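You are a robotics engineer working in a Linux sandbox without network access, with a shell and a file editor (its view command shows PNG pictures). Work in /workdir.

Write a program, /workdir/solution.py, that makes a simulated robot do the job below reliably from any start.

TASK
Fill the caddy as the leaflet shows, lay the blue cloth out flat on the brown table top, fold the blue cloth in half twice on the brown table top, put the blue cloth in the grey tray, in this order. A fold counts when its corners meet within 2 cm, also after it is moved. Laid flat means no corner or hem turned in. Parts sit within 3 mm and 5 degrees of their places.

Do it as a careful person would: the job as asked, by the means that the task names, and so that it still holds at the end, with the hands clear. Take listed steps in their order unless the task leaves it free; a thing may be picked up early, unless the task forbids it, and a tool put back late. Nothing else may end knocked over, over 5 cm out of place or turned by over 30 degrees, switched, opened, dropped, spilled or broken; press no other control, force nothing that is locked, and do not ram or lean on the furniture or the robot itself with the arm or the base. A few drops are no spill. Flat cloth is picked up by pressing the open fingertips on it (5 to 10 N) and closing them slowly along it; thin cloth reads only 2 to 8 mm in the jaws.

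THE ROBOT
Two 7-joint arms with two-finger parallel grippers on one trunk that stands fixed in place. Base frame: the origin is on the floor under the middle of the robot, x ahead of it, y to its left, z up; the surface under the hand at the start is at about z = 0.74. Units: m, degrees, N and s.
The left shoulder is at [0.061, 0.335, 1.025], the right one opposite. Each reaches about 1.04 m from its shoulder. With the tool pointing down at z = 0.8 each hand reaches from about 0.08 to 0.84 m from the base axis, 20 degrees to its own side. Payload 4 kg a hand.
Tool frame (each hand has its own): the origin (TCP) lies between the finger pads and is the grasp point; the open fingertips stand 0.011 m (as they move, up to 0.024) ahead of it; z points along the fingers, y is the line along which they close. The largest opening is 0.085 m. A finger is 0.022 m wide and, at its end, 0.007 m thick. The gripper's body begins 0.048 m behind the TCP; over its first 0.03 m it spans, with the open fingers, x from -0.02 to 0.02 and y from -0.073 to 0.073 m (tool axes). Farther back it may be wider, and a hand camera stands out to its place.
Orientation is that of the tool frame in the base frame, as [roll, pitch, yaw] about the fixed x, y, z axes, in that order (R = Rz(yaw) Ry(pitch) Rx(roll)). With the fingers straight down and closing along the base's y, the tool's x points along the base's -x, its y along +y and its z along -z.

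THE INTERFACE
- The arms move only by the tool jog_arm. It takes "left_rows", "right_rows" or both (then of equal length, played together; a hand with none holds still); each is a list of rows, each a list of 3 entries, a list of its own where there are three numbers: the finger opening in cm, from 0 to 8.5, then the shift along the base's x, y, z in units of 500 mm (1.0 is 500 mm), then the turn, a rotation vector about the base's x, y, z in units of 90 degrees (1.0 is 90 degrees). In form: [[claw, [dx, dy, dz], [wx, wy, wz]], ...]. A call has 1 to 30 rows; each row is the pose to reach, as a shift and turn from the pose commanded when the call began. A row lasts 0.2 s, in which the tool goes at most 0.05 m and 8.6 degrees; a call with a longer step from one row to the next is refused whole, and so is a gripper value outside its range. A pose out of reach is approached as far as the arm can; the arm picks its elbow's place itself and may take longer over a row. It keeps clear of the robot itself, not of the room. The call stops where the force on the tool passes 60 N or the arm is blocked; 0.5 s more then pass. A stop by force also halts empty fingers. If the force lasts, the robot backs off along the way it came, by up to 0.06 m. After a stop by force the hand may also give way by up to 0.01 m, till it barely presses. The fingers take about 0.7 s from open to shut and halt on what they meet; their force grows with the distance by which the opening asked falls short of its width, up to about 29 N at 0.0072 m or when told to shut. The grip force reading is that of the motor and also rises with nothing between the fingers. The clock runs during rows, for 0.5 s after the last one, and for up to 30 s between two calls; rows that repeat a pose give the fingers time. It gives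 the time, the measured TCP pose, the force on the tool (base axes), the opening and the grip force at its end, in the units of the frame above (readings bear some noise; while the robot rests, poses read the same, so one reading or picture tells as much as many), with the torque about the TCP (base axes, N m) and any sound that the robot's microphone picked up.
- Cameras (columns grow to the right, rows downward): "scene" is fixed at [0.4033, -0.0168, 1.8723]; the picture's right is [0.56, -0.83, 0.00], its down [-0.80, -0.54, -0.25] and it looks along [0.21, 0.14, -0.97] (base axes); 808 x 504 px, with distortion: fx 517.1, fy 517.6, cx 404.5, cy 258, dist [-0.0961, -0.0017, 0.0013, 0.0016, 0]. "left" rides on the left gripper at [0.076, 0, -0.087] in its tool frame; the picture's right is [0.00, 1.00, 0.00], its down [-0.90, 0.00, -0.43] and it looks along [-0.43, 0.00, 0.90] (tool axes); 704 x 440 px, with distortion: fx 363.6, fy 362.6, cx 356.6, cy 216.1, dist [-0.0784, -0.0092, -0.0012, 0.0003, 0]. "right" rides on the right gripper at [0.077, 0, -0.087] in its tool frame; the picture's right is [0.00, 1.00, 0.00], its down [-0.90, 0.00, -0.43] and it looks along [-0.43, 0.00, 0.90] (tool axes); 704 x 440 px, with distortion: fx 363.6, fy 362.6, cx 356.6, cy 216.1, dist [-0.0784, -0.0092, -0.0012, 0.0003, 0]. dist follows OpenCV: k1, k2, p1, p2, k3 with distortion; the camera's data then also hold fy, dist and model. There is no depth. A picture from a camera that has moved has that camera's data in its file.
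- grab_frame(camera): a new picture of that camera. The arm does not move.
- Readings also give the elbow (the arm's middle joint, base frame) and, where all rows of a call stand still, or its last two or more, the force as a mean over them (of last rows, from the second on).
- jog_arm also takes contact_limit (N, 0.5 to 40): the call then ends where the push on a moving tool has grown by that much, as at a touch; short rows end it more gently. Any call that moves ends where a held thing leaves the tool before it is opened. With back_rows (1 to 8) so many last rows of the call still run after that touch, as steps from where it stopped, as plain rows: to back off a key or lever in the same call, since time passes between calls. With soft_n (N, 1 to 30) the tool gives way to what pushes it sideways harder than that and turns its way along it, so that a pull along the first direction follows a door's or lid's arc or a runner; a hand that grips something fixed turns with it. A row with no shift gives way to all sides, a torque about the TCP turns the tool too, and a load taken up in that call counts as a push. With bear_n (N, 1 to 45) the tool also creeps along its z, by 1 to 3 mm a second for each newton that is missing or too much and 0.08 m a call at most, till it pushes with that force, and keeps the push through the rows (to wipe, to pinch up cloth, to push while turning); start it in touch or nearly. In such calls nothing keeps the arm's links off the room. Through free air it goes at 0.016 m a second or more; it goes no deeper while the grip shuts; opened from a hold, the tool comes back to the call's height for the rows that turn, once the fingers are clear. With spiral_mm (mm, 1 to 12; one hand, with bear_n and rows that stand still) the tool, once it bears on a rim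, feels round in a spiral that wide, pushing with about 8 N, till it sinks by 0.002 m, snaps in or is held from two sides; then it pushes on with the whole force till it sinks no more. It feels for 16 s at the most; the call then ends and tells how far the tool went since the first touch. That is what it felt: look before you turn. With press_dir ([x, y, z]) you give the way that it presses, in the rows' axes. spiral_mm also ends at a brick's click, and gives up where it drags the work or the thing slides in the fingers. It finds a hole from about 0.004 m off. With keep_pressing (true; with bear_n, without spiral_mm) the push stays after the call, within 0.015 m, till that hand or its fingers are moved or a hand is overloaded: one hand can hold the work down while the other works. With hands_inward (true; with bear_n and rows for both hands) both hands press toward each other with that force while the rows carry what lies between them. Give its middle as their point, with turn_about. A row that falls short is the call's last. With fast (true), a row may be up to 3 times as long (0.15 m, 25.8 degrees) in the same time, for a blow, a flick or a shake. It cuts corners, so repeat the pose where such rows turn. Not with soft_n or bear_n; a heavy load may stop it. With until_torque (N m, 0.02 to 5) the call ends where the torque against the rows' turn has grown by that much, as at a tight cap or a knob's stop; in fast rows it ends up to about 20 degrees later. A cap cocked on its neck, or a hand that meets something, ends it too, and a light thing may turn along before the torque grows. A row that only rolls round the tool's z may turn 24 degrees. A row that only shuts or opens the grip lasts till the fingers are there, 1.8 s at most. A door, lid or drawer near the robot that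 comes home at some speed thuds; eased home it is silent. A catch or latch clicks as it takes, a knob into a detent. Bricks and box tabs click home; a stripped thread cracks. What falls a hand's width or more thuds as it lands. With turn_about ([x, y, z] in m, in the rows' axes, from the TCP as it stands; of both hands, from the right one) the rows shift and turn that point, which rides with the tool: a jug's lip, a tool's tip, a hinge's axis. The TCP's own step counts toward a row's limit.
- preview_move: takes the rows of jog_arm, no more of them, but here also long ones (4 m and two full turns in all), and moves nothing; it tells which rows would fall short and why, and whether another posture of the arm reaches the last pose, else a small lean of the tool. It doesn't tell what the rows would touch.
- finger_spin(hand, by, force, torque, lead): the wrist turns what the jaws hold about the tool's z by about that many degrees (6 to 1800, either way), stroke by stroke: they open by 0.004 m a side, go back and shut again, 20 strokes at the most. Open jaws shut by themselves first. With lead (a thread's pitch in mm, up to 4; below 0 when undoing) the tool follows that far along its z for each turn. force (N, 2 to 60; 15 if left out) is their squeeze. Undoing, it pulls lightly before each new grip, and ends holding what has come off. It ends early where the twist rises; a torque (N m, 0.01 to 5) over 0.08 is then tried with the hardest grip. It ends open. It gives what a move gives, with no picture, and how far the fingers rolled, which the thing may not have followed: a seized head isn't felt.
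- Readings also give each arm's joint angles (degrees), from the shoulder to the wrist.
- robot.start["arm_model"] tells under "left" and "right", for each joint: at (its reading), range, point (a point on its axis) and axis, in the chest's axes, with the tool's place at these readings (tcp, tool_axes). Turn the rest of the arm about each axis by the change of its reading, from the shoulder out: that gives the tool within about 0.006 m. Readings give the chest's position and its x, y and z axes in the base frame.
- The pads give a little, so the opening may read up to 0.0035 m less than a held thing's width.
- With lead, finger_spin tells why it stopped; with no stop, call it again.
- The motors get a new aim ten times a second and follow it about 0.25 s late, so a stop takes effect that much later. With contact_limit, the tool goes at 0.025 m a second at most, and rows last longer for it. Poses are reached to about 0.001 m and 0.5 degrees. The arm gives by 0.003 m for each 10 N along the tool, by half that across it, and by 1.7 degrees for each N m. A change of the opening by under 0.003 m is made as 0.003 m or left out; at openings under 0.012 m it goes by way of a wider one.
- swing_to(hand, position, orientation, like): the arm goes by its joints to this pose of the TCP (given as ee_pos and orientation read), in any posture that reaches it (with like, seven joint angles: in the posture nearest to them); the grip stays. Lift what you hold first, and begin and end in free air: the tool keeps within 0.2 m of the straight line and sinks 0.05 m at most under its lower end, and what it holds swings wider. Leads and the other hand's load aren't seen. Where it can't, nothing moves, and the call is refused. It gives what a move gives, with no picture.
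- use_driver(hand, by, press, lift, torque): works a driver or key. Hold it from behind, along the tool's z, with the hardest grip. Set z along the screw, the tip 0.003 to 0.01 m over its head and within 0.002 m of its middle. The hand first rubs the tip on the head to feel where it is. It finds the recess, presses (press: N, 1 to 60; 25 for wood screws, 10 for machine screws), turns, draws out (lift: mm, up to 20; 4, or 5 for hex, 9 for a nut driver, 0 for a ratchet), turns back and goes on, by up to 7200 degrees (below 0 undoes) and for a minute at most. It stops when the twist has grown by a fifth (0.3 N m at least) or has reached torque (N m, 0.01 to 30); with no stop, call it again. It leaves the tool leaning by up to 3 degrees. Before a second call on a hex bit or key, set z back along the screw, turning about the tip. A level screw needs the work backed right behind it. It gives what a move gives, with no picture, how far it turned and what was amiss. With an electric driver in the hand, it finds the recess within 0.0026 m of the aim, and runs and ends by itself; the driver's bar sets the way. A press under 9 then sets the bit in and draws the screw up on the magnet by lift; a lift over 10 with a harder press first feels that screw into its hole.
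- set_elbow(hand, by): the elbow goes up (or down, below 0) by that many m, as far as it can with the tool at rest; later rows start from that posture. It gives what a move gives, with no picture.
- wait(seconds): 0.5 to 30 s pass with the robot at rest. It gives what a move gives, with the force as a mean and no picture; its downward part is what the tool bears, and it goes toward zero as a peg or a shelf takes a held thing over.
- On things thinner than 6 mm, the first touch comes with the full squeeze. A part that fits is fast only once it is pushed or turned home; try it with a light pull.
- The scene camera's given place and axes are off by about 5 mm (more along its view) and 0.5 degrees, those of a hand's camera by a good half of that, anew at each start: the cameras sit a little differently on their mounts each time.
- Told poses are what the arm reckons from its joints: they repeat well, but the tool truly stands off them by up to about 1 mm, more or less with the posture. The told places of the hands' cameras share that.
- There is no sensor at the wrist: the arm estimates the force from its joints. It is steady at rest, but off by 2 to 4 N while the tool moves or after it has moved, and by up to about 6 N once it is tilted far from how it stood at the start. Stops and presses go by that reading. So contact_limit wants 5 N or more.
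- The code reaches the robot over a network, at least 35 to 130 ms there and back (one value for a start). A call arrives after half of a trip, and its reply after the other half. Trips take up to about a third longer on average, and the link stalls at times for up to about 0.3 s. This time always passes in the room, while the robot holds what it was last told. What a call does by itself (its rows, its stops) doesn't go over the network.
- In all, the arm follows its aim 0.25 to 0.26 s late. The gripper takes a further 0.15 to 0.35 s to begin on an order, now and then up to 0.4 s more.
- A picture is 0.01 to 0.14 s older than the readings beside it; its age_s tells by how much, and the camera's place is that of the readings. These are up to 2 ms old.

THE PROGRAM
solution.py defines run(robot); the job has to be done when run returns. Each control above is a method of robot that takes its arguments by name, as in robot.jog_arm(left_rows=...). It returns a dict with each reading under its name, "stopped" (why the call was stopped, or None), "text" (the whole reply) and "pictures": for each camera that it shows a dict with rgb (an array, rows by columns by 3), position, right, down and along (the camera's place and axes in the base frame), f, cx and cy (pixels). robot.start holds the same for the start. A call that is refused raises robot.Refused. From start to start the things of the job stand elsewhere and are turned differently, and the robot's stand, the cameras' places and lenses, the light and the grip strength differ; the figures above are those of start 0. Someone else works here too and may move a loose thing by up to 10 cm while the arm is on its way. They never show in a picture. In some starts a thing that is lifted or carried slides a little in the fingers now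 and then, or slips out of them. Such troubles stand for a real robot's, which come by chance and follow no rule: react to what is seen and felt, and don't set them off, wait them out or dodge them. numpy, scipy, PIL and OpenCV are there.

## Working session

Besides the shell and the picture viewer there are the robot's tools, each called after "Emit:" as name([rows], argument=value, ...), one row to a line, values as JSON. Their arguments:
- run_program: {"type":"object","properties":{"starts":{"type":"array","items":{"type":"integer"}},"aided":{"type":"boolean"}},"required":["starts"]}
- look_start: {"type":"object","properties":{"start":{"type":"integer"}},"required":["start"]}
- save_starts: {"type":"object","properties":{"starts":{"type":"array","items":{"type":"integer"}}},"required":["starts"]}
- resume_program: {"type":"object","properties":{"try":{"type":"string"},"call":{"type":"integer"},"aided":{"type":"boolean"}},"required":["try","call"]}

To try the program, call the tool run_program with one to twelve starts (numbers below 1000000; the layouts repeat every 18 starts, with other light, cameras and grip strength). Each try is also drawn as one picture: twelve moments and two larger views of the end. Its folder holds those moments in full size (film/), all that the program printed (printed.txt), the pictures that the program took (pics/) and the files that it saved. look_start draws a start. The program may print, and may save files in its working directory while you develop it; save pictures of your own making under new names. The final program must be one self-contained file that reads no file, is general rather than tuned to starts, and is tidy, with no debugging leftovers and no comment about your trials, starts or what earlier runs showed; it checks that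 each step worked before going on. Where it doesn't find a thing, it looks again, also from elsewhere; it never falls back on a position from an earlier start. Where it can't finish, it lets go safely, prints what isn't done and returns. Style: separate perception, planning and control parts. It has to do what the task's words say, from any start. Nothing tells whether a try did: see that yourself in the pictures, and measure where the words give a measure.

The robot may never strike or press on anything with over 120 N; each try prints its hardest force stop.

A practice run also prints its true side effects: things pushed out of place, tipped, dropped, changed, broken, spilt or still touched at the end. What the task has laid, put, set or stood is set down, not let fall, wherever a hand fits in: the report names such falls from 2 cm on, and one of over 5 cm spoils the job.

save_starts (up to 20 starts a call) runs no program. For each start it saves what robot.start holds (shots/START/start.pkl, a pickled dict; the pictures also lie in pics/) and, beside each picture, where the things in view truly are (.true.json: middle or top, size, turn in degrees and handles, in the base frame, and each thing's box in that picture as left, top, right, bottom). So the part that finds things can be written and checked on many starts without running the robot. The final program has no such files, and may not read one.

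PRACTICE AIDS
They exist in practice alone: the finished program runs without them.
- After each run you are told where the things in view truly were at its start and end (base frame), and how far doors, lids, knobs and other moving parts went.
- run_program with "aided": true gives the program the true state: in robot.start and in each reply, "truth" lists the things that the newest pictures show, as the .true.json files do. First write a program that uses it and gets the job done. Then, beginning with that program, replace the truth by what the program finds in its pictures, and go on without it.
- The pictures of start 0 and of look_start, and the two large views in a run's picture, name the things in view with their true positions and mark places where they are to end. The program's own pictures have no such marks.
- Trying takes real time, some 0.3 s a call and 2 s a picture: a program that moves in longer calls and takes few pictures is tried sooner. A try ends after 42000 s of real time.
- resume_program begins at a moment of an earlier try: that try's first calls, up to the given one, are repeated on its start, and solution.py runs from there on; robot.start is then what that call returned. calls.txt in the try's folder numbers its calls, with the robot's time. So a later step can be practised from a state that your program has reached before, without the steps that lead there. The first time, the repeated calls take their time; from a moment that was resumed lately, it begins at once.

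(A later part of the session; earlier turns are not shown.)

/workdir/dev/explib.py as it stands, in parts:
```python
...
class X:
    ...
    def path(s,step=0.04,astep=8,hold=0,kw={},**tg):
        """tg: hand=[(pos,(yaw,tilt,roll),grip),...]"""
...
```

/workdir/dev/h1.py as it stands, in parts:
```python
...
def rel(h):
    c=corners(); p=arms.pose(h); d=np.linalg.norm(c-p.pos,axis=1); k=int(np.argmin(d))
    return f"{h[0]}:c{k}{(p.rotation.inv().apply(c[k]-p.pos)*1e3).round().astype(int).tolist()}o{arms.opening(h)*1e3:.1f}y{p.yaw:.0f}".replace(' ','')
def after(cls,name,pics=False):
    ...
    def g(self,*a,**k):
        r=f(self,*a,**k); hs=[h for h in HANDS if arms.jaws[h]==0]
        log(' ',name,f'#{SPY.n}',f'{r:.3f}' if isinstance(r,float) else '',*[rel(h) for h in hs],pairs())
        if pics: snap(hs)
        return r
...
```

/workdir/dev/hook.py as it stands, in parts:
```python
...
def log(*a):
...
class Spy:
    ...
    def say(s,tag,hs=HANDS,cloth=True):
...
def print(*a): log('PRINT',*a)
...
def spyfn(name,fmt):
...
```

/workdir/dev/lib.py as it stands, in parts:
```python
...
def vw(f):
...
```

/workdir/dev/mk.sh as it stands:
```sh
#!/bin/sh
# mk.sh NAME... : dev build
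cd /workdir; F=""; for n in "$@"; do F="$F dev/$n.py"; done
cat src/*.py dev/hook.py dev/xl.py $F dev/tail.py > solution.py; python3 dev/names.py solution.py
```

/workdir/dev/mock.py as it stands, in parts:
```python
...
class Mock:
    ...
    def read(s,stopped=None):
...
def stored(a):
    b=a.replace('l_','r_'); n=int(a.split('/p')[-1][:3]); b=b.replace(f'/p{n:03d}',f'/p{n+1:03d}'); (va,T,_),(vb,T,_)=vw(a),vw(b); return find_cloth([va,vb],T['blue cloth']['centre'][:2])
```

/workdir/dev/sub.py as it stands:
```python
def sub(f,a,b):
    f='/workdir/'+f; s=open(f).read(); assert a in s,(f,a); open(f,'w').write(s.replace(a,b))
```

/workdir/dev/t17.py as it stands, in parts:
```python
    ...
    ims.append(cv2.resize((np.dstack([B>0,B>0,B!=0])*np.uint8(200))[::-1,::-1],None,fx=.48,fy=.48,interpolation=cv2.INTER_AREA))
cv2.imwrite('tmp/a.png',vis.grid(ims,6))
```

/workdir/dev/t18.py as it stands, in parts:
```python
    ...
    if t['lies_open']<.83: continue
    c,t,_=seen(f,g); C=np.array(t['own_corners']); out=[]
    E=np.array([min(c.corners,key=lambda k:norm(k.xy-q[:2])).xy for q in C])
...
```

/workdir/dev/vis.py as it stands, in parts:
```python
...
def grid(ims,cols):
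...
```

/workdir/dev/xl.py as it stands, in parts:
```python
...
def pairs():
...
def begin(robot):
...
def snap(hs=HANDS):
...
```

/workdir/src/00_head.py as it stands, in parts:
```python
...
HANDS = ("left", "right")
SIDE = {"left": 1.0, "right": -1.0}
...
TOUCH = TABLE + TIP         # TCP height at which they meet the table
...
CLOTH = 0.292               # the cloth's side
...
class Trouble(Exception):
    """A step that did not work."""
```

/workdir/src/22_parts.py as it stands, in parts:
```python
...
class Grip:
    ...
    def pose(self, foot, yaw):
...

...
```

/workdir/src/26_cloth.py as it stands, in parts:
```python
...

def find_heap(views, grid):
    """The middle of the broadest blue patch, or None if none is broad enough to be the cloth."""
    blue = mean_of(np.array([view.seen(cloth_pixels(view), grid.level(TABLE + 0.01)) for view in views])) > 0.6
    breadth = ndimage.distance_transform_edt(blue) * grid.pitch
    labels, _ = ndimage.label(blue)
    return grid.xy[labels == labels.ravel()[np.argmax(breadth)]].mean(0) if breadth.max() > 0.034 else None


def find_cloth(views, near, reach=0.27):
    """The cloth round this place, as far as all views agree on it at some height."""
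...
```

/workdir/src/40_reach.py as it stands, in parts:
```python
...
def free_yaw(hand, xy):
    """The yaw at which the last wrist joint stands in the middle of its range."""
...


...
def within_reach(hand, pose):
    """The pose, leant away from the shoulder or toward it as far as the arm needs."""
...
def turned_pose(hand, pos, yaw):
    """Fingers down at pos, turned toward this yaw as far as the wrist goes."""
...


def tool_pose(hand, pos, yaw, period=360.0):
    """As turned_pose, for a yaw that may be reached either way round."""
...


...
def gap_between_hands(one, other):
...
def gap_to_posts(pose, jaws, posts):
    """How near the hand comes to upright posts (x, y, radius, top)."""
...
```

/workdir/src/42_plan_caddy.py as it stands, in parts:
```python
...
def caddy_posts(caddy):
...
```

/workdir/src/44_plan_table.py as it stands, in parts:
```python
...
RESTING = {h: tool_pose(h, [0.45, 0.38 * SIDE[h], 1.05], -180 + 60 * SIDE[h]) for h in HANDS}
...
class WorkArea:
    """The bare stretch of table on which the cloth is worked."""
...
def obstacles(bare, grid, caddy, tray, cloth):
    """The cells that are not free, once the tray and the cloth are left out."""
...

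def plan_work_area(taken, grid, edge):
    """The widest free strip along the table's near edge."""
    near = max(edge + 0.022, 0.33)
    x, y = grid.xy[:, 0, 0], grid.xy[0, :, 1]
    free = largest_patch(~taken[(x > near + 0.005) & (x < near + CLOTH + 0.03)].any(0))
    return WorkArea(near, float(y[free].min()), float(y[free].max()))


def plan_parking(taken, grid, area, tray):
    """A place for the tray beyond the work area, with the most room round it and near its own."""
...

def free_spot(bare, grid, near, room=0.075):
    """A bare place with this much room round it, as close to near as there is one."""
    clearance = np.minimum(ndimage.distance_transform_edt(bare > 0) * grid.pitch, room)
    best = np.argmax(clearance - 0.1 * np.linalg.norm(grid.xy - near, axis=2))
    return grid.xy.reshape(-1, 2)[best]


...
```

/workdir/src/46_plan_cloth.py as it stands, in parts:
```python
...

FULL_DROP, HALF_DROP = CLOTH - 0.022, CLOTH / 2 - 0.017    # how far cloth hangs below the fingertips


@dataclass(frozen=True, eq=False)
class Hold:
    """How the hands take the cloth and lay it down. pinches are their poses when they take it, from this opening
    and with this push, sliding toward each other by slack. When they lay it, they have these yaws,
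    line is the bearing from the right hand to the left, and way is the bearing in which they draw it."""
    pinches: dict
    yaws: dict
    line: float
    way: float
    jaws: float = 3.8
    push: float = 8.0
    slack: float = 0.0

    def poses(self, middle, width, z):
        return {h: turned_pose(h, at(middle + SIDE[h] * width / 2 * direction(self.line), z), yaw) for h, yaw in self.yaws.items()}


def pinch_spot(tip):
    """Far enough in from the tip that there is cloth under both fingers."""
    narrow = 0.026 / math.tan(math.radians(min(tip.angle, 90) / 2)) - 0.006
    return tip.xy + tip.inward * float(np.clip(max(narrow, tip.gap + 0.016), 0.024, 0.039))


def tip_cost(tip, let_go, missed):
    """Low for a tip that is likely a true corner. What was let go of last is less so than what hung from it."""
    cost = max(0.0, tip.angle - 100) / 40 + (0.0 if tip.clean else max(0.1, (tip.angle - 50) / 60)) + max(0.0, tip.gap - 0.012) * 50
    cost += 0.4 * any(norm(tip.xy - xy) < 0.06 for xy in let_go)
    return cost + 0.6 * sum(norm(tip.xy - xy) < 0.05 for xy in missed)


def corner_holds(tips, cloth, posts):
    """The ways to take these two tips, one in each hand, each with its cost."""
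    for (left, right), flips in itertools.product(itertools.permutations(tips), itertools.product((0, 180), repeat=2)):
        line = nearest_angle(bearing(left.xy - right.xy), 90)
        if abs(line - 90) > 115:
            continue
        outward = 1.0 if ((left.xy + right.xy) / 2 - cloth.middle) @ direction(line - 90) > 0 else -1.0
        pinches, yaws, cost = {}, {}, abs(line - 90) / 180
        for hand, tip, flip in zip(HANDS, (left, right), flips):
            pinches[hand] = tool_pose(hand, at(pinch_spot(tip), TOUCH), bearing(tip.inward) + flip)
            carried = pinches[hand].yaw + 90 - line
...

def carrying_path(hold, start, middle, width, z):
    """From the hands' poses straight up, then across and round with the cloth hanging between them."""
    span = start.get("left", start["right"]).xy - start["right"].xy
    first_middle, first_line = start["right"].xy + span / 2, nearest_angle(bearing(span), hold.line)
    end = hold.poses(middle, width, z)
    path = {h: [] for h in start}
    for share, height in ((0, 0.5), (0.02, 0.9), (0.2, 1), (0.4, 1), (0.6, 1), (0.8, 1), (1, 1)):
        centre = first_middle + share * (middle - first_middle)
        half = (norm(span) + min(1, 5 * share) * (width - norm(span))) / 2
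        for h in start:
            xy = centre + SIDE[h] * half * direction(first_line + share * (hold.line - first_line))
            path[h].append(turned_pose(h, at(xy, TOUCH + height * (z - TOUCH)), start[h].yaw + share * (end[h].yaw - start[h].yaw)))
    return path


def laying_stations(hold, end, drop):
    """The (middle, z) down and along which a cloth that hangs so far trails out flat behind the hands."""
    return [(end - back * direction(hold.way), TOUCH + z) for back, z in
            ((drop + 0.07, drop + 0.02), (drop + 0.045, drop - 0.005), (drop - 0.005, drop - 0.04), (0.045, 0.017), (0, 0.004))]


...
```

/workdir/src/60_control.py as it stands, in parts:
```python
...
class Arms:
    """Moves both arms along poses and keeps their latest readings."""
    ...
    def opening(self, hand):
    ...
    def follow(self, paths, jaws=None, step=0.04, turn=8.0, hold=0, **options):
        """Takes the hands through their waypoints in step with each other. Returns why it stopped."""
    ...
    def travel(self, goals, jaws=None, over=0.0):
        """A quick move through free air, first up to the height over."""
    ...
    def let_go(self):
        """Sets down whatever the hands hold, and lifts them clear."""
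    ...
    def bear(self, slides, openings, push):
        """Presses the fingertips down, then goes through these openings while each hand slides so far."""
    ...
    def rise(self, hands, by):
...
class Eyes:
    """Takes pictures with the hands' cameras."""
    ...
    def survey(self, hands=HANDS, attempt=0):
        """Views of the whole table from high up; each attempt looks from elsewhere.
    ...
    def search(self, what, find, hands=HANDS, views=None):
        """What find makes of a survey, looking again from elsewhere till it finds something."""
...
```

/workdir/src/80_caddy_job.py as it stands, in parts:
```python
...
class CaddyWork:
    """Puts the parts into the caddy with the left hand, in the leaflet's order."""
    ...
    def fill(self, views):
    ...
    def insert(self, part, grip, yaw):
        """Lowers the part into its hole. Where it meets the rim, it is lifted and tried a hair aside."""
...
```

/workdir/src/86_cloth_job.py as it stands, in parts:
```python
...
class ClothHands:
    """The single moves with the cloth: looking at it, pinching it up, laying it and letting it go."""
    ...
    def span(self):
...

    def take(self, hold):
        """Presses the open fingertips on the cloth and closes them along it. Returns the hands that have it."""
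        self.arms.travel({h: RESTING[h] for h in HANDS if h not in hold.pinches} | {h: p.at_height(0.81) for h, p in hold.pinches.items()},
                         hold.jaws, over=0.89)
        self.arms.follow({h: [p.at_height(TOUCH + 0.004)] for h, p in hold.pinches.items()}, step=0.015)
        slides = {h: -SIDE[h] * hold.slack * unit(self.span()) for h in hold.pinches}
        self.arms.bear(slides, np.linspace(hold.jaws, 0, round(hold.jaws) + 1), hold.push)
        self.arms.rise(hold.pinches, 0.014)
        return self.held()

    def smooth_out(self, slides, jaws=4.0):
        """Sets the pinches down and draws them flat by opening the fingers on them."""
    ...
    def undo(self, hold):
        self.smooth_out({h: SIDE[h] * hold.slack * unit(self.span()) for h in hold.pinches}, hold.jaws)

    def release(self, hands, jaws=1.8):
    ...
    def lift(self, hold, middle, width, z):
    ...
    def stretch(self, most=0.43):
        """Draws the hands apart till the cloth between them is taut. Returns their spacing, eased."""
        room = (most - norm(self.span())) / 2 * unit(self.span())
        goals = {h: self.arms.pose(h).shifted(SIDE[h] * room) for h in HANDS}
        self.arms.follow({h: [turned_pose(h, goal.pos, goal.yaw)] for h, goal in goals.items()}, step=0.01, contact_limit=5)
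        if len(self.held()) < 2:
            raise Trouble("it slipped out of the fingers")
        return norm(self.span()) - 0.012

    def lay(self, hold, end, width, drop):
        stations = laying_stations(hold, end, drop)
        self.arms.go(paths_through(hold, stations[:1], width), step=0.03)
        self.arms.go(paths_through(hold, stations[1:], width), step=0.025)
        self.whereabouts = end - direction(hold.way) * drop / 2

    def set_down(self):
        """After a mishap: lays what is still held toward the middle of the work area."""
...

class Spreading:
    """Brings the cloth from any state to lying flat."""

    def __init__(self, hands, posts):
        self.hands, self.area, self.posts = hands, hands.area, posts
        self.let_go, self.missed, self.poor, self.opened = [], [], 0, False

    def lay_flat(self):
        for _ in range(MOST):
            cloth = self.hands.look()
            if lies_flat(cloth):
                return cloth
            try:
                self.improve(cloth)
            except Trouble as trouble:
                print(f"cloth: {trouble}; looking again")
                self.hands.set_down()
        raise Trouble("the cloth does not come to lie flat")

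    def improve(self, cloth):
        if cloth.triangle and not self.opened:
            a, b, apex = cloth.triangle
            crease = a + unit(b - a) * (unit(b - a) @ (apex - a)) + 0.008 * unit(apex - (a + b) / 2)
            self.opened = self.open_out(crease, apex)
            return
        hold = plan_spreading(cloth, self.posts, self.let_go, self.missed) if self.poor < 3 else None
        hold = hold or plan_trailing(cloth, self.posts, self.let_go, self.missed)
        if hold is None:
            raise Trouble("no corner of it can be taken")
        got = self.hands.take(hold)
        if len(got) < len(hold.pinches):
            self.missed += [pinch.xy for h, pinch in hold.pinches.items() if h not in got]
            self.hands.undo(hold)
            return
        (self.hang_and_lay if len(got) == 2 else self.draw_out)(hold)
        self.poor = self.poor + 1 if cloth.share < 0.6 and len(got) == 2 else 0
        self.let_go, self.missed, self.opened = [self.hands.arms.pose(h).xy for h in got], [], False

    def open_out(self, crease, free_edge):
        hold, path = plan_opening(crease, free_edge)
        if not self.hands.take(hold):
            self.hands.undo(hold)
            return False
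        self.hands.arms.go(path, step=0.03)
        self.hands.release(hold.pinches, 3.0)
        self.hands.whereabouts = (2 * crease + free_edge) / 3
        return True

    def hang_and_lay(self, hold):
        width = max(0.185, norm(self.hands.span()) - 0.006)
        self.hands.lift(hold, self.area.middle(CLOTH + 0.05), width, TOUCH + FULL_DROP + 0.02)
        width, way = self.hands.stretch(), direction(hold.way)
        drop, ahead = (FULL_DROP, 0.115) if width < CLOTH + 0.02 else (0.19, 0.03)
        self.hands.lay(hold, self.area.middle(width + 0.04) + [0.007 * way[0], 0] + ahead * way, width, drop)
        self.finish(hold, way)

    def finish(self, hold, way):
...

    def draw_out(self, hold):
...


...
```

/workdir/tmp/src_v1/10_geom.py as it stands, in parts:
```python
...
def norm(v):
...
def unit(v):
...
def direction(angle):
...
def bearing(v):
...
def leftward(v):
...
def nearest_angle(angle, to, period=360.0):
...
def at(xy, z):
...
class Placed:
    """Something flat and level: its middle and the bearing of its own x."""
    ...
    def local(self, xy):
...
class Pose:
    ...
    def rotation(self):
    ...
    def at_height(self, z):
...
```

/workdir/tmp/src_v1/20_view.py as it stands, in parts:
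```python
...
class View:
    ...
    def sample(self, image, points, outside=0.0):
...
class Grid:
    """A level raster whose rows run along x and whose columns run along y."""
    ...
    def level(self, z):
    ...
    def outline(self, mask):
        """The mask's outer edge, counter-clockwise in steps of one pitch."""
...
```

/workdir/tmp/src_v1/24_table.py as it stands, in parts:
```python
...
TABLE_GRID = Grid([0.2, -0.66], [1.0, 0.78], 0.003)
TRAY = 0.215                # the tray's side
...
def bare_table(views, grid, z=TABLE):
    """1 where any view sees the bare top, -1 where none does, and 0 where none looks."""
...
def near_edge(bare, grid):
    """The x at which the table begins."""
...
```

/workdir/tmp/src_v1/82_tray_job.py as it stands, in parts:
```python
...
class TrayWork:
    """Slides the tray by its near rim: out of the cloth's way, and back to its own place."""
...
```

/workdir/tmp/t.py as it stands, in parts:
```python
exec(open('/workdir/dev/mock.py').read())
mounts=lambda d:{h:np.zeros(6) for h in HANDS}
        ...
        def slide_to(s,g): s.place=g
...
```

```bash
cd /workdir; cp -r src tmp/src_v2; python3 - <<'E'
exec(open('dev/sub.py').read())
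s=open('src/26_cloth.py').read()
a=s.index('@dataclass(frozen=True, eq=False)\nclass Tip'); b=s.index('def find_heap')
s=s[:a]+'''@dataclass(frozen=True, eq=False)
class Tip:
    """A corner of the cloth's outline, the way into the cloth from it, the angle there, and how much
    of a point is missing from it. It is clean where two straight stretches meet in it."""
    xy: np.ndarray
    inward: np.ndarray
    angle: float
    gap: float = 0.0
    clean: bool = False


class Cloth:
    """The cloth's outline from above, counter-clockwise in steps of a millimetre."""

    def __init__(self, outline, whole):
        self.outline, self.whole = outline, whole
        moments = cv2.moments(outline.astype(np.float32) * 1000)
        self.share = abs(moments["m00"]) / 1e6 / CLOTH ** 2
        self.middle = np.array([moments["m10"], moments["m01"]]) / moments["m00"] / 1000

    def nearest(self, xy):
        return int(np.argmin(np.linalg.norm(self.outline - xy, axis=1)))

    def edge_near(self, xy):
        return self.outline[self.nearest(xy)]

    def depth(self, xy):
        """How far inside the outline this point lies."""
        return cv2.pointPolygonTest(self.outline.astype(np.float32) * 1000, tuple(1000 * np.asarray(xy)), True) / 1000

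    def swerve(self, a, b):
        """How far the outline strays from the straight line between two of its corners."""
        return max(abs(self.depth(xy)) for xy in np.linspace(a, b, 16)[2:-2])

    def wedges(self, span):
        ahead, behind = (np.roll(self.outline, k, 0) - self.outline for k in (-span, span))
        first = np.arctan2(ahead[:, 1], ahead[:, 0])
        angle = (np.arctan2(behind[:, 1], behind[:, 0]) - first) % (2 * np.pi)
        return np.degrees(angle), np.degrees(first + angle / 2)

    def meeting(self, index, start, end):
        """The tip made by the stretches of outline from start to end mm on either side of this place."""
        points, ways, crooked = [], [], 0.0
        for side in (1, -1):
            stretch = self.outline.take(index + side * np.arange(start, end), 0, mode="wrap")
            way, point = cv2.fitLine(np.float32(stretch * 1000), cv2.DIST_HUBER, 1.5, 0.01, 0.001).reshape(2, 2).astype(float)
            points.append(point / 1000)
            ways.append(way * np.sign(way @ (stretch[-1] - stretch[0])))
            crooked = max(crooked, np.percentile(np.abs((stretch - points[-1]) @ leftward(way)), 90))
        xy = points[0] + ways[0] * np.linalg.lstsq(np.column_stack([ways[0], -ways[1]]), points[1] - points[0], rcond=None)[0][0]
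        angle = (bearing(ways[1]) - bearing(ways[0])) % 360
        clean = crooked < 0.0035 and 65 < angle < 115 and norm(xy - self.outline[index]) < 0.025
        return Tip(self.outline[index], direction(bearing(ways[0]) + angle / 2), angle, -self.depth(xy), clean)

    @cached_property
    def tips(self):
        (near, _), (wide, inward) = self.wedges(12), self.wedges(28)
        angle = (near + wide) / 2
        tips = []
        for i in np.flatnonzero((angle == ndimage.minimum_filter1d(angle, 31, mode="wrap")) & (angle < 148)):
            tip = self.meeting(i, 20, 75)
            tips.append(tip if tip.clean and self.share > 0.32 else Tip(self.outline[i], direction(inward[i]), angle[i]))
        return tips

    @cached_property
    def corners(self):
        """The four corners of a cloth that lies about square, counter-clockwise."""
        turn = cv2.minAreaRect(self.outline.astype(np.float32) * 1000)[2] % 90
        return [self.meeting(int(np.argmax(self.outline @ direction(turn + 45 + 90 * k))), 14, 60) for k in range(4)]

    @cached_property
    def sides(self):
        """The corners' places in pairs, one pair for each side."""
        return [(self.corners[k].xy, self.corners[(k + 1) % 4].xy) for k in range(4)]

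    @cached_property
    def lengths(self):
        return np.array([norm(b - a) for a, b in self.sides])

    @cached_property
    def diagonals(self):
        return np.array([norm(self.corners[k].xy - self.corners[k + 2].xy) for k in (0, 1)])

    def side_toward(self, angle):
        """The ends of the side that faces this way."""
        return max(self.sides, key=lambda side: unit(sum(side) / 2 - self.middle) @ direction(angle))


def lies_open(cloth):
    """Whether the outline is about the whole square, wrinkles and crumpled corners aside."""
    return cloth.share > 0.85 and cloth.lengths.min() > CLOTH - 0.04 and all(abs(c.angle - 90) < 30 for c in cloth.corners)


def lies_flat(cloth):
    """Whether the outline is the whole square, with no corner or hem turned in."""
    return (cloth.share > 0.915 and cloth.lengths.min() > CLOTH - 0.016 and all(c.gap < 0.009 for c in cloth.corners)
            and max(cloth.swerve(*side) for side in cloth.sides) < 0.014)


'''+s[b:]
open('src/26_cloth.py','w').write(s)

s=open('src/46_plan_cloth.py').read()
a=s.index('def pinch_spot'); b=s.index('def carrying_path')
s=s[:a]+'''def point_pinch(tip):
    """The spot and the bearing of a ridge along a tip's middle, far enough in for both fingers to stand on cloth."""
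    inset = np.clip(0.026 / math.tan(math.radians(min(tip.angle, 90) / 2)) - 0.011, 0.019, 0.034)
    return tip.xy + inset * tip.inward, bearing(tip.inward)


def hem_pinch(cloth, tip, toward):
    """The spot and the bearing of a ridge square to the hem that leads from a tip toward another, or None if none does."""
    way = unit(toward - tip.xy)
    first, second = (cloth.edge_near(tip.xy + along * way) for along in (0.012, 0.06))
    if tip.angle < 64 or norm(second - tip.xy - 0.06 * way) > 0.02 or way @ tip.inward < 0.3:
        return None
    hem = unit(second - first)
    across = leftward(hem) * np.sign(leftward(way) @ tip.inward)
    along = 0.026 + 0.011 / math.tan(math.radians(min(tip.angle, 90)))
    return cloth.edge_near(tip.xy + along * hem) + 0.011 * across, bearing(across)


def tip_cost(tip, let_go, missed):
    """Low for a tip that is likely a true corner. What was let go of last is less so than what hung from it."""
    cost = max(0.0, tip.angle - 105) / 40 + (0.0 if tip.clean else max(0.1, (tip.angle - 50) / 60)) + max(0.0, tip.gap - 0.012) * 50
    cost += 0.3 * any(norm(tip.xy - xy) < 0.07 for xy in let_go)
    return cost + 0.5 * sum(norm(tip.xy - xy) < 0.05 for xy in missed)


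def corner_holds(tips, cloth, posts):
    """The ways to take these two tips, one in each hand, each with its cost."""
    for (left, right), flips in itertools.product(itertools.permutations(tips), itertools.product((0, 180), repeat=2)):
        line = nearest_angle(bearing(left.xy - right.xy), 90)
        if abs(line - 90) > 115:
            continue
        outward = 1.0 if ((left.xy + right.xy) / 2 - cloth.middle) @ direction(line - 90) > 0 else -1.0
        pinches, yaws, cost = {}, {}, abs(line - 90) / 180
        for hand, tip, other, flip in zip(HANDS, (left, right), (right, left), flips):
            by_hem = hem_pinch(cloth, tip, other.xy) if cloth.share > 0.32 else None
            spot, ridge = by_hem or point_pinch(tip)
            pinches[hand] = tool_pose(hand, at(spot, TOUCH), ridge + flip)
            carried = pinches[hand].yaw + 90 - line
            yaws[hand] = nearest_angle(bearing([-outward, 0 if by_hem else -SIDE[hand]]) + flip, carried)
            laid = turned_pose(hand, [0.48 + 0.13 * outward, SIDE[hand] * 0.12 - 0.12, TOUCH], yaws[hand])
            askew = abs(nearest_angle(pinches[hand].yaw - ridge - flip, 0)) + abs(laid.yaw - yaws[hand])
            cost += askew / 30 + ((yaws[hand] - carried) / 100) ** 2 + norm(pinches[hand].lean) / 12 + flip / 1800
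        if gap_between_hands(*pinches.values()) > 0.03 and all(gap_to_posts(p, 4, posts) > 0.006 for p in pinches.values()):
            yield cost, Hold(pinches, yaws, 90.0, 90 - 90 * outward, slack=0.016)


def plan_spreading(cloth, posts, let_go, missed):
    """The hold most likely to have two neighbouring corners, or None."""
    options = []
    for a, b in itertools.combinations(cloth.tips, 2):
        apart = norm(a.xy - b.xy)
        if 0.12 < apart < 1.5 * CLOTH:
            cost = 4 * abs(CLOTH - apart) + 0.8 * (apart > CLOTH + 0.03) + min(0.4, 10 * cloth.swerve(a.xy, b.xy))
            cost += tip_cost(a, let_go, missed) + tip_cost(b, let_go, missed)
            options += [(cost + 0.3 * effort, hold) for effort, hold in corner_holds((a, b), cloth, posts)]
    return min(options, key=lambda option: option[0], default=(0, None))[1]


def plan_trailing(cloth, posts, let_go, missed):
    """The right hand alone on one tip, to draw the cloth out along the table. None if no tip can be taken."""
    options = []
    for tip, flip in itertools.product(cloth.tips, (0, 180)):
        spot, ridge = point_pinch(tip)
        pinch = tool_pose("right", at(spot, TOUCH), ridge + flip)
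        askew = abs(nearest_angle(pinch.yaw - ridge - flip, 0))
        if gap_to_posts(pinch, 4, posts) > 0.006:
            cost = tip_cost(tip, let_go, missed) + askew / 60 + norm(pinch.lean) / 30
            options.append((cost, Hold({"right": pinch}, {"right": -90.0 - flip}, 0.0, 90.0)))
    return min(options, key=lambda option: option[0], default=(0, None))[1]


def fingertip_pose(hand, xy, way, posts):
    """Shut fingers on this spot, set to push this way, with the camera on the side that suits better."""
    poses = [tool_pose(hand, at(xy, TOUCH), bearing(way) + turn) for turn in (90, -90)]
    return max(poses, key=lambda pose: min(gap_to_posts(pose, 0, posts), 0.03) - abs(pose.yaw - free_yaw(hand, xy)) / 10000)


def plan_pull(cloth, diagonal, by, posts):
    """Fingertips set inside the two ends of a diagonal, and their slides outward."""
    ends = sorted((cloth.corners[diagonal].xy, cloth.corners[diagonal + 2].xy), key=lambda xy: -xy[1])
    out = {h: SIDE[h] * unit(ends[0] - ends[1]) for h in HANDS}
    return {h: fingertip_pose(h, xy - 0.04 * out[h], out[h], posts) for h, xy in zip(HANDS, ends)}, {h: by * out[h] for h in HANDS}


def plan_first_fold(cloth, aside):
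    """The hands take the middles of two opposite hems, and turn to lay the fold along x."""
    left, right = (cloth.edge_near(sum(cloth.side_toward(angle)) / 2) for angle in (80, 260))
    along = unit(left - right)
    pinches = {h: tool_pose(h, at(xy - SIDE[h] * 0.013 * along + aside * leftward(along), TOUCH), bearing(along) - 180)
               for h, xy in zip(HANDS, (left, right))}
    return Hold(pinches, {h: -180.0 for h in HANDS}, 0.0, 90.0)


def plan_second_fold(cloth, aside):
    """The right hand takes both hems halfway between their corners, and the left hand the first fold square across from it."""
    a, b = cloth.side_toward(-90)
    along = leftward(unit(b - a))
    middle = (a + b) / 2 + aside * leftward(along)
    spots = {"left": cloth.edge_near(middle + CLOTH / 2 * along) - 0.019 * along, "right": cloth.edge_near(middle) + 0.009 * along}
    pinches = {h: tool_pose(h, at(middle + ((xy - middle) @ along) * along, TOUCH), bearing(-SIDE[h] * along)) for h, xy in spots.items()}
    return Hold(pinches, {"left": -90.0, "right": -270.0}, 90.0, 0.0, jaws=5.0, push=10.0, slack=0.002)


def leftmost_clear(y, xs, posts):
    """The largest y, up to this one, at which the left hand clears the posts with its camera on its left."""
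    return next((trial for trial in np.arange(y, y - 0.1, -0.005)
                 if all(gap_to_posts(tool_pose("left", [x, trial, TOUCH], -90), 5, posts) > 0.012 for x in xs)), y - 0.1)


def plan_carrying(cloth, tray):
    """The right hand's pinch round the middle of the last fold, to lay the cloth square in the tray."""
    a, b = cloth.side_toward(0)
    out, yaw = -leftward(unit(b - a)), nearest_angle(tray.yaw, 0, 90)
    pinch = tool_pose("right", at(cloth.edge_near((a + b) / 2) - 0.005 * out, TOUCH), bearing(out) - 90)
    return Hold({"right": pinch}, {"right": yaw - 90}, 0.0, yaw, push=6.0, drift=-0.019 * out)


'''+s[b:]
s=s.replace("""    and with this push, sliding toward each other by slack. When they lay it, they have these yaws,
    line is the bearing from the right hand to the left, and way is the bearing in which they draw it.\"\"\"""",
"""    and with this push, sliding toward each other by slack and along by drift. When they lay it, they have these yaws,
    line is the bearing from the right hand to the left, and way is the bearing in which they draw it.\"\"\"""")
s=s.replace("    slack: float = 0.0\n","    slack: float = 0.0\n    drift: tuple = (0.0, 0.0)\n")
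s=s.replace("CLOTH - 0.022, CLOTH / 2 - 0.017 ","CLOTH - 0.02, CLOTH / 2 - 0.02 ")
s=s.replace('''def laying_stations(hold, end, drop):''','''def laying_stations(hold, end, drop, floor=0.0):''').replace("TOUCH + z) for back, z in","TOUCH + floor + z) for back, z in")
open('src/46_plan_cloth.py','w').write(s)

s=open('src/86_cloth_job.py').read()
a=s.index('class Spreading')
s=s[:a]+'''class Spreading:
    """Brings the cloth from any state to lying flat and square."""

    PASSES = 9

    def __init__(self, hands, posts):
        self.hands, self.area, self.posts = hands, hands.area, posts
        self.let_go, self.missed, self.poor = [], [], 0

    def lay_flat(self):
        for _ in range(self.PASSES):
            cloth = self.hands.look()
            try:
                if lies_open(cloth):
                    cloth = self.square_up(cloth)
                    if lies_flat(cloth):
                        return cloth
                self.hang_anew(cloth)
            except Trouble as trouble:
                print(f"cloth: {trouble}; looking again")
                self.hands.set_down()
        raise Trouble("the cloth does not come to lie flat")

    def square_up(self, cloth):
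        """Draws the wrinkles out along both diagonals, then pulls on the shorter one till they are equal."""
        cloth = self.pull(cloth, np.argmax(cloth.diagonals), 0.01)
        for count in range(5):
            excess = np.ptp(cloth.diagonals)
            if not lies_open(cloth) or (count and excess < 0.005):
                break
            cloth = self.pull(cloth, np.argmin(cloth.diagonals), 0.004 + excess / 2.7)
        return cloth

    def pull(self, cloth, diagonal, by):
        self.hands.slide(*plan_pull(cloth, diagonal, min(by, 0.028), self.posts))
        return self.hands.look()

    def hang_anew(self, cloth):
        self.poor = self.poor + 1 if cloth.share < 0.5 else 0
        hold = plan_spreading(cloth, self.posts, self.let_go, self.missed) if self.poor % 5 < 4 else None
        hold = hold or plan_trailing(cloth, self.posts, self.let_go, self.missed)
        if hold is None:
            raise Trouble("no corner of it can be taken")
        got = self.hands.take(hold)
        if len(got) < len(hold.pinches):
            self.missed += [pinch.xy for h, pinch in hold.pinches.items() if h not in got]
            self.poor = max(0, self.poor - 1)
            self.hands.undo(hold)
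            return
        (self.hang_and_lay if len(got) == 2 else self.draw_out)(hold)
        self.let_go, self.missed = [self.hands.arms.pose(h).xy for h in got], []

    def hang_and_lay(self, hold):
        width = max(0.185, norm(self.hands.span()) - 0.006)
        self.hands.lift(hold, self.area.middle(CLOTH + 0.05), width, TOUCH + FULL_DROP + 0.02)
        width, way = self.hands.stretch(), direction(hold.way)
        drop, ahead = (FULL_DROP, 0.13) if width < CLOTH - 0.015 else (0.19, 0.04)
        self.hands.lay(hold, self.area.middle(width + 0.07) + ahead * way, width, drop)
        self.hands.undo(hold)

    def draw_out(self, hold):
        end, drop = np.array([self.area.middle(CLOTH)[0], self.area.left - 0.075]), 0.36
        middle, z = laying_stations(hold, end, drop)[0]
        self.hands.lift(hold, middle, 0.0, z)
        self.hands.lay(hold, end, 0.0, drop)
        self.hands.smooth_out({"right": 0.015 * direction(hold.way)})


class Folding:
    """Folds the flat cloth by lifting it along its middle and laying it down doubled, and puts it in the tray."""

    def __init__(self, hands, tray, posts):
        self.hands, self.arms, self.area, self.tray, self.posts = hands, hands.arms, hands.area, tray, posts

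    def lay_doubled(self, hold, end, floor=0.0):
        width = norm(self.hands.span()) if len(hold.pinches) == 2 else 0.0
        middle, z = laying_stations(hold, end, HALF_DROP, floor)[0]
        self.hands.lift(hold, middle, width, z)
        self.hands.lay(hold, end, width, HALF_DROP, floor)
        self.hands.release(hold.pinches)
        return self.hands.look()

    def take(self, plan, cloth):
        for aside in (0, 0.004, -0.004, 0):
            hold = plan(cloth, aside)
            if len(self.hands.take(hold)) == len(hold.pinches) and max(self.arms.opening(h) for h in hold.pinches) < 0.007:
                return hold
            self.hands.undo(hold)
            cloth = self.hands.look()
        raise Trouble("it can't be pinched up")

    def first(self, cloth):
        x = self.area.middle(CLOTH)[0]
        y = leftmost_clear(min(self.area.left - 0.05, 0.03), [x], self.posts)
        return self.lay_doubled(self.take(plan_first_fold, cloth), np.array([x, y]))

    def second(self, cloth):
        x = max(self.area.near + 0.185, 0.535)
        y = leftmost_clear(min(self.area.left - 0.03, self.tray.home.xy[1] + 0.3, 0.14), np.linspace(x - 0.06, x, 3), self.posts)
        return self.lay_doubled(self.take(plan_second_fold, cloth), np.array([x, y - 0.057]))

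    def into_tray(self, cloth):
        self.tray.slide_to(toward_home(self.tray.place, self.tray.home, cloth))
        hold = self.take(lambda seen, _: plan_carrying(seen, self.tray.place), self.hands.look())
        return self.lay_doubled(hold, self.tray.place.xy + (CLOTH / 4 - 0.02) * direction(hold.way), 0.004)
'''
s=s.replace("slides = {h: -SIDE[h] * hold.slack * unit(self.span()) for h in hold.pinches}","slides = {h: hold.drift - SIDE[h] * hold.slack * unit(self.span()) for h in hold.pinches}")
s=s.replace('''    def take(self, hold):
        """Presses the open fingertips on the cloth and closes them along it. Returns the hands that have it."""
        self.arms.travel({h: RESTING[h] for h in HANDS if h not in hold.pinches} | {h: p.at_height(0.81) for h, p in hold.pinches.items()},
                         hold.jaws, over=0.89)
        self.arms.follow({h: [p.at_height(TOUCH + 0.004)] for h, p in hold.pinches.items()}, step=0.015)
''','''    def come_down(self, poses, jaws):
        self.arms.travel(RESTING | {h: p.at_height(0.81) for h, p in poses.items()}, jaws, over=0.89)
        self.arms.follow({h: [p.at_height(TOUCH + 0.004)] for h, p in poses.items()}, step=0.015)

    def slide(self, poses, slides):
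        """Presses the shut fingertips on the cloth and draws it along."""
        self.come_down(poses, 0.0)
        self.arms.bear(slides, np.zeros(6), 4.0)
        self.arms.rise(poses, 0.03)

    def take(self, hold):
        """Presses the open fingertips on the cloth and closes them along it. Returns the hands that have it."""
        self.come_down(hold.pinches, hold.jaws)
''')
s=s.replace("self.smooth_out({h: SIDE[h] * hold.slack * unit(self.span()) for h in hold.pinches}, hold.jaws)","self.smooth_out({h: SIDE[h] * hold.slack * unit(self.span()) - hold.drift for h in hold.pinches}, hold.jaws)")
s=s.replace("step=0.01, contact_limit=5)","step=0.003, contact_limit=5)").replace("return norm(self.span()) - 0.012","return norm(self.span()) - 0.006")
s=s.replace("""    def lay(self, hold, end, width, drop):
        stations = laying_stations(hold, end, drop)""","""    def lay(self, hold, end, width, drop, floor=0.0):
        stations = laying_stations(hold, end, drop, floor)""")
open('src/86_cloth_job.py','w').write(s)
sub('src/44_plan_table.py','def free_spot(','''def toward_home(parked, home, cloth):
    """The place nearest its own to which the tray slides without meeting the cloth."""
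    place = parked
    for share in np.linspace(0, 1, 21):
        trial = Placed(parked.xy + share * (home.xy - parked.xy), parked.yaw + share * nearest_angle(home.yaw - parked.yaw, 0, 90))
        if np.abs(trial.local(cloth.outline)).max(1).min() < TRAY / 2 + 0.028:
            break
        place = trial
    return place


def free_spot(''')
E
cat > src/90_run.py <<'E'
# ---------------------------------------------------------------- the job

def clear_table(arms, eyes, caddy):
    """Looks the table over and slides the tray out of the way. Returns the tray and the hands for the cloth."""
    views = eyes.survey()
    tray = TrayWork(arms, eyes, views)
    heap = eyes.search("cloth", lambda seen: find_heap(seen, TABLE_GRID), views=views)
    bare = bare_table(views, TABLE_GRID)
    taken = obstacles(bare, TABLE_GRID, caddy, tray.place, find_cloth(views, heap))
    area = plan_work_area(taken, TABLE_GRID, near_edge(bare, TABLE_GRID))
    tray.slide_to(plan_parking(taken, TABLE_GRID, area, tray.place))
    return tray, ClothHands(arms, eyes, area, heap)


def do_job(arms, eyes, to_do):
    """Works through the steps, and strikes each off the list once it is seen to be done."""
    caddy = CaddyWork(arms, eyes)
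    views = eyes.survey()
    arms.travel({"right": RESTING["right"]})
    caddy.fill(views)
    to_do.pop(0)
    tray, hands = clear_table(arms, eyes, caddy.caddy)
    posts = caddy.posts() + caddy_posts(caddy.caddy)
    cloth = Spreading(hands, posts).lay_flat()
    to_do.pop(0)
    folding = Folding(hands, tray, posts)
    cloth = folding.second(folding.first(cloth))
    to_do.pop(0)
    folding.into_tray(cloth)
    tray.slide_to(tray.home)
    to_do.pop(0)


def run(robot):
    arms = Arms(robot)
    to_do = ["fill the caddy", "lay the cloth flat", "fold it twice", "put it in the tray"]
    try:
        do_job(arms, Eyes(arms), to_do)
    except (Trouble, robot.Refused) as trouble:
        print(f"not done: {', '.join(to_do)} ({trouble})")
        arms.let_go()
    arms.follow({h: [within_reach(h, arms.pose(h).at_height(1.0))] for h in HANDS})
E
cat > dev/h0.py <<'E'
def diag():
    c=corners(); return f"D{norm(c[0]-c[2])*1e3:.0f},{norm(c[1]-c[3])*1e3:.0f} S{[round(norm(c[k]-c[k-3])*1e3) for k in range(4)]}".replace(', ',',')
def metrics(c): return f"sh {c.share:.2f}"+(f" L{(c.lengths*1e3).round().astype(int).tolist()} d{(c.diagonals*1e3).round().astype(int).tolist()} g{[(round(k.gap*1e3),round(k.angle)) for k in c.corners]} sw{[round(c.swerve(*s)*1e3) for s in c.sides]}".replace(', ',',') if all(k.gap<.04 and abs(k.angle-90)<32 for k in c.corners) else '')
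_look=ClothHands.look
def look(self):
    c=_look(self); SPY.say('LOOK '+metrics(c)+' '+(diag() if c.share>.8 else pairs()),[]); return c
ClothHands.look=look
def rel(h):
    c=corners(); p=arms.pose(h); d=np.linalg.norm(c-p.pos,axis=1); k=int(np.argmin(d))
    if d[k]>.09: return f"{h[0]}:{[round(p.rotation.inv().apply(q-p.pos)[1]*1e3) for q in c]}o{arms.opening(h)*1e3:.1f}".replace(' ','')
    return f"{h[0]}:c{k}{(p.rotation.inv().apply(c[k]-p.pos)*1e3).round().astype(int).tolist()}o{arms.opening(h)*1e3:.1f}y{p.yaw:.0f}".replace(' ','')
def after(cls,name,pics=False):
    f=getattr(cls,name)
    def g(self,*a,**k):
        r=f(self,*a,**k); hs=[h for h in HANDS if arms.jaws[h]==0 and arms.pose(h).pos[2]<1.045]
        log(' ',name,f'#{SPY.n}',f'{r:.3f}' if isinstance(r,float) else '',*[rel(h) for h in hs],pairs())
        if pics: snap(hs)
        return r
    setattr(cls,name,g)
after(ClothHands,'take',True); after(ClothHands,'stretch'); after(ClothHands,'lay',True)
spyfn('plan_work_area',lambda r,*a:r); spyfn('plan_pull',lambda r,c,d,by,p:f'{d} {by*1e3:.0f}')
_job=do_job
def do_job(a,e,to_do):
    global arms,eyes; arms,eyes=a,e; _job(a,e,to_do); SPY.say('END '+pairs(),[])
_real=run
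def run(robot):
    global SPY; SPY=Spy(robot); _real(SPY)
E
cat > dev/r0.py <<'E'
def resume(robot,area,ml,mr):
    begin(robot); eyes.mounts={'left':np.array(ml)/1000,'right':np.array(mr)/1000}
    log('mount left',np.array(ml)); log('mount right',np.array(mr))
    if 'blue cloth' not in SPY.T: eyes.look('right')
    return ClothHands(arms,eyes,WorkArea(*area),SPY.T['blue cloth']['centre'][:2])
E
sh dev/mk.sh h0
cat > dev/t24.py <<'E'
exec(open('/workdir/dev/mock.py').read()); sys.path.insert(0,'dev'); import vis
ims=[]
for f in sys.argv[1:]:
    c=stored(f); v,T,R=vw(f); C=np.array(T['blue cloth']['own_corners']); h=plan_spreading(c,[],[],[])
    g=Grid(c.middle-.24,c.middle+.24,.0016); im=np.ascontiguousarray(v.sample(v.rgb,g.level(.745))[::-1,::-1,::-1].astype(np.uint8)); px=lambda q:(int((c.middle[1]+.24-q[1])/.0016),int((c.middle[0]+.24-q[0])/.0016))
    for k,q in enumerate(C): cv2.putText(im,str(k),tuple(np.add(px(q),(-3,4))),0,.4,(0,0,255),1)
    for n,p in (h.pinches.items() if h else []):
        for s in(-1,1): cv2.polylines(im,[np.array([px(p.pos+p.rotation.apply([x,s*y,0])) for x,y in((-.011,.019),(.011,.019),(.011,.026),(-.011,.026))])],True,(0,255,255) if n=='left' else (0,255,0))
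    cv2.putText(im,f"{f[14:21]} {c.share:.2f} {'open' if lies_open(c) else ''} {'flat' if lies_flat(c) else ''}",(2,12),0,.42,(255,255,255)); ims.append(im)
    m=Mock(); a=Arms(m); H=ClothHands(a,None,WorkArea(.33,-.4,.15),c.middle); S=Spreading(H,[]); m.taut=.23
    try: S.hang_anew(c)
    except Exception as e: print(f,repr(e))
cv2.imwrite('tmp/a.png',vis.grid(ims,6))
E
R=runs/033_start; python3 dev/t24.py ${R}55/p{089,108,139,157}l_look.pkl ${R}59/p{106,139,182}l_look.pkl ${R}61/p{096,129,162}l_look.pkl ${R}62/p{089,108,138,202}l_look.pkl ${R}63/p{153,184,214}l_look.pkl ${R}56/p185l_look.pkl
```

```text
   hands near {'left': Pose(pos=array([0.57, 0.12, 0.77]), yaw=np.float64(-83.4225831700021), lean=(np.float64(0.0), np.float64(0.0))), 'right': Pose(pos=array([0.59, 0.02, 0.77]), yaw=np.float64(-203.3726035685777), lean=(np.float64(-0.0), np.float64(-0.0)))}
   hands near {'left': Pose(pos=array([0.57, 0.12, 0.78]), yaw=np.float64(-83.4225831700021), lean=(np.float64(0.0), np.float64(0.0))), 'right': Pose(pos=array([0.59, 0.02, 0.78]), yaw=np.float64(-203.3726035685777), lean=(np.float64(-0.0), np.float64(-0.0)))}
   hands near {'left': Pose(pos=array([0.57, 0.12, 0.81]), yaw=np.float64(-83.4225831700021), lean=(np.float64(0.0), np.float64(0.0))), 'right': Pose(pos=array([0.59, 0.02, 0.81]), yaw=np.float64(-203.3726035685777), lean=(np.float64(-0.0), np.float64(-0.0)))}
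   hands near {'left': Pose(pos=array([0.57, 0.12, 0.85]), yaw=np.float64(-83.4225831700021), lean=(np.float64(0.0), np.float64(0.0))), 'right': Pose(pos=array([0.59, 0.02, 0.85]), yaw=np.float64(-203.3726035685777), lean=(np.float64(-0.0), np.float64(-0.0)))}
   hands near {'left': Pose(pos=array([0.57, 0.12, 0.88]), yaw=np.float64(-83.4225831700021), lean=(np.float64(0.0), np.float64(0.0))), 'right': Pose(pos=array([0.59, 0.02, 0.88]), yaw=np.float64(-203.3726035685777), lean=(np.float64(-0.0), np.float64(-0.0)))}
   hands near {'left': Pose(pos=array([0.57, 0.12, 0.91]), yaw=np.float64(-83.4225831700021), lean=(np.float64(0.0), np.float64(0.0))), 'right': Pose(pos=array([0.59, 0.02, 0.91]), yaw=np.float64(-203.3726035685777), lean=(np.float64(-0.0), np.float64(-0.0)))}
   hands near {'left': Pose(pos=array([0.57, 0.12, 0.95]), yaw=np.float64(-83.76643261553542), lean=(np.float64(0.0), np.float64(0.0))), 'right': Pose(pos=array([0.59, 0.02, 0.95]), yaw=np.float64(-203.5167862114539), lean=(np.float64(-0.0), np.float64(-0.0)))}
```

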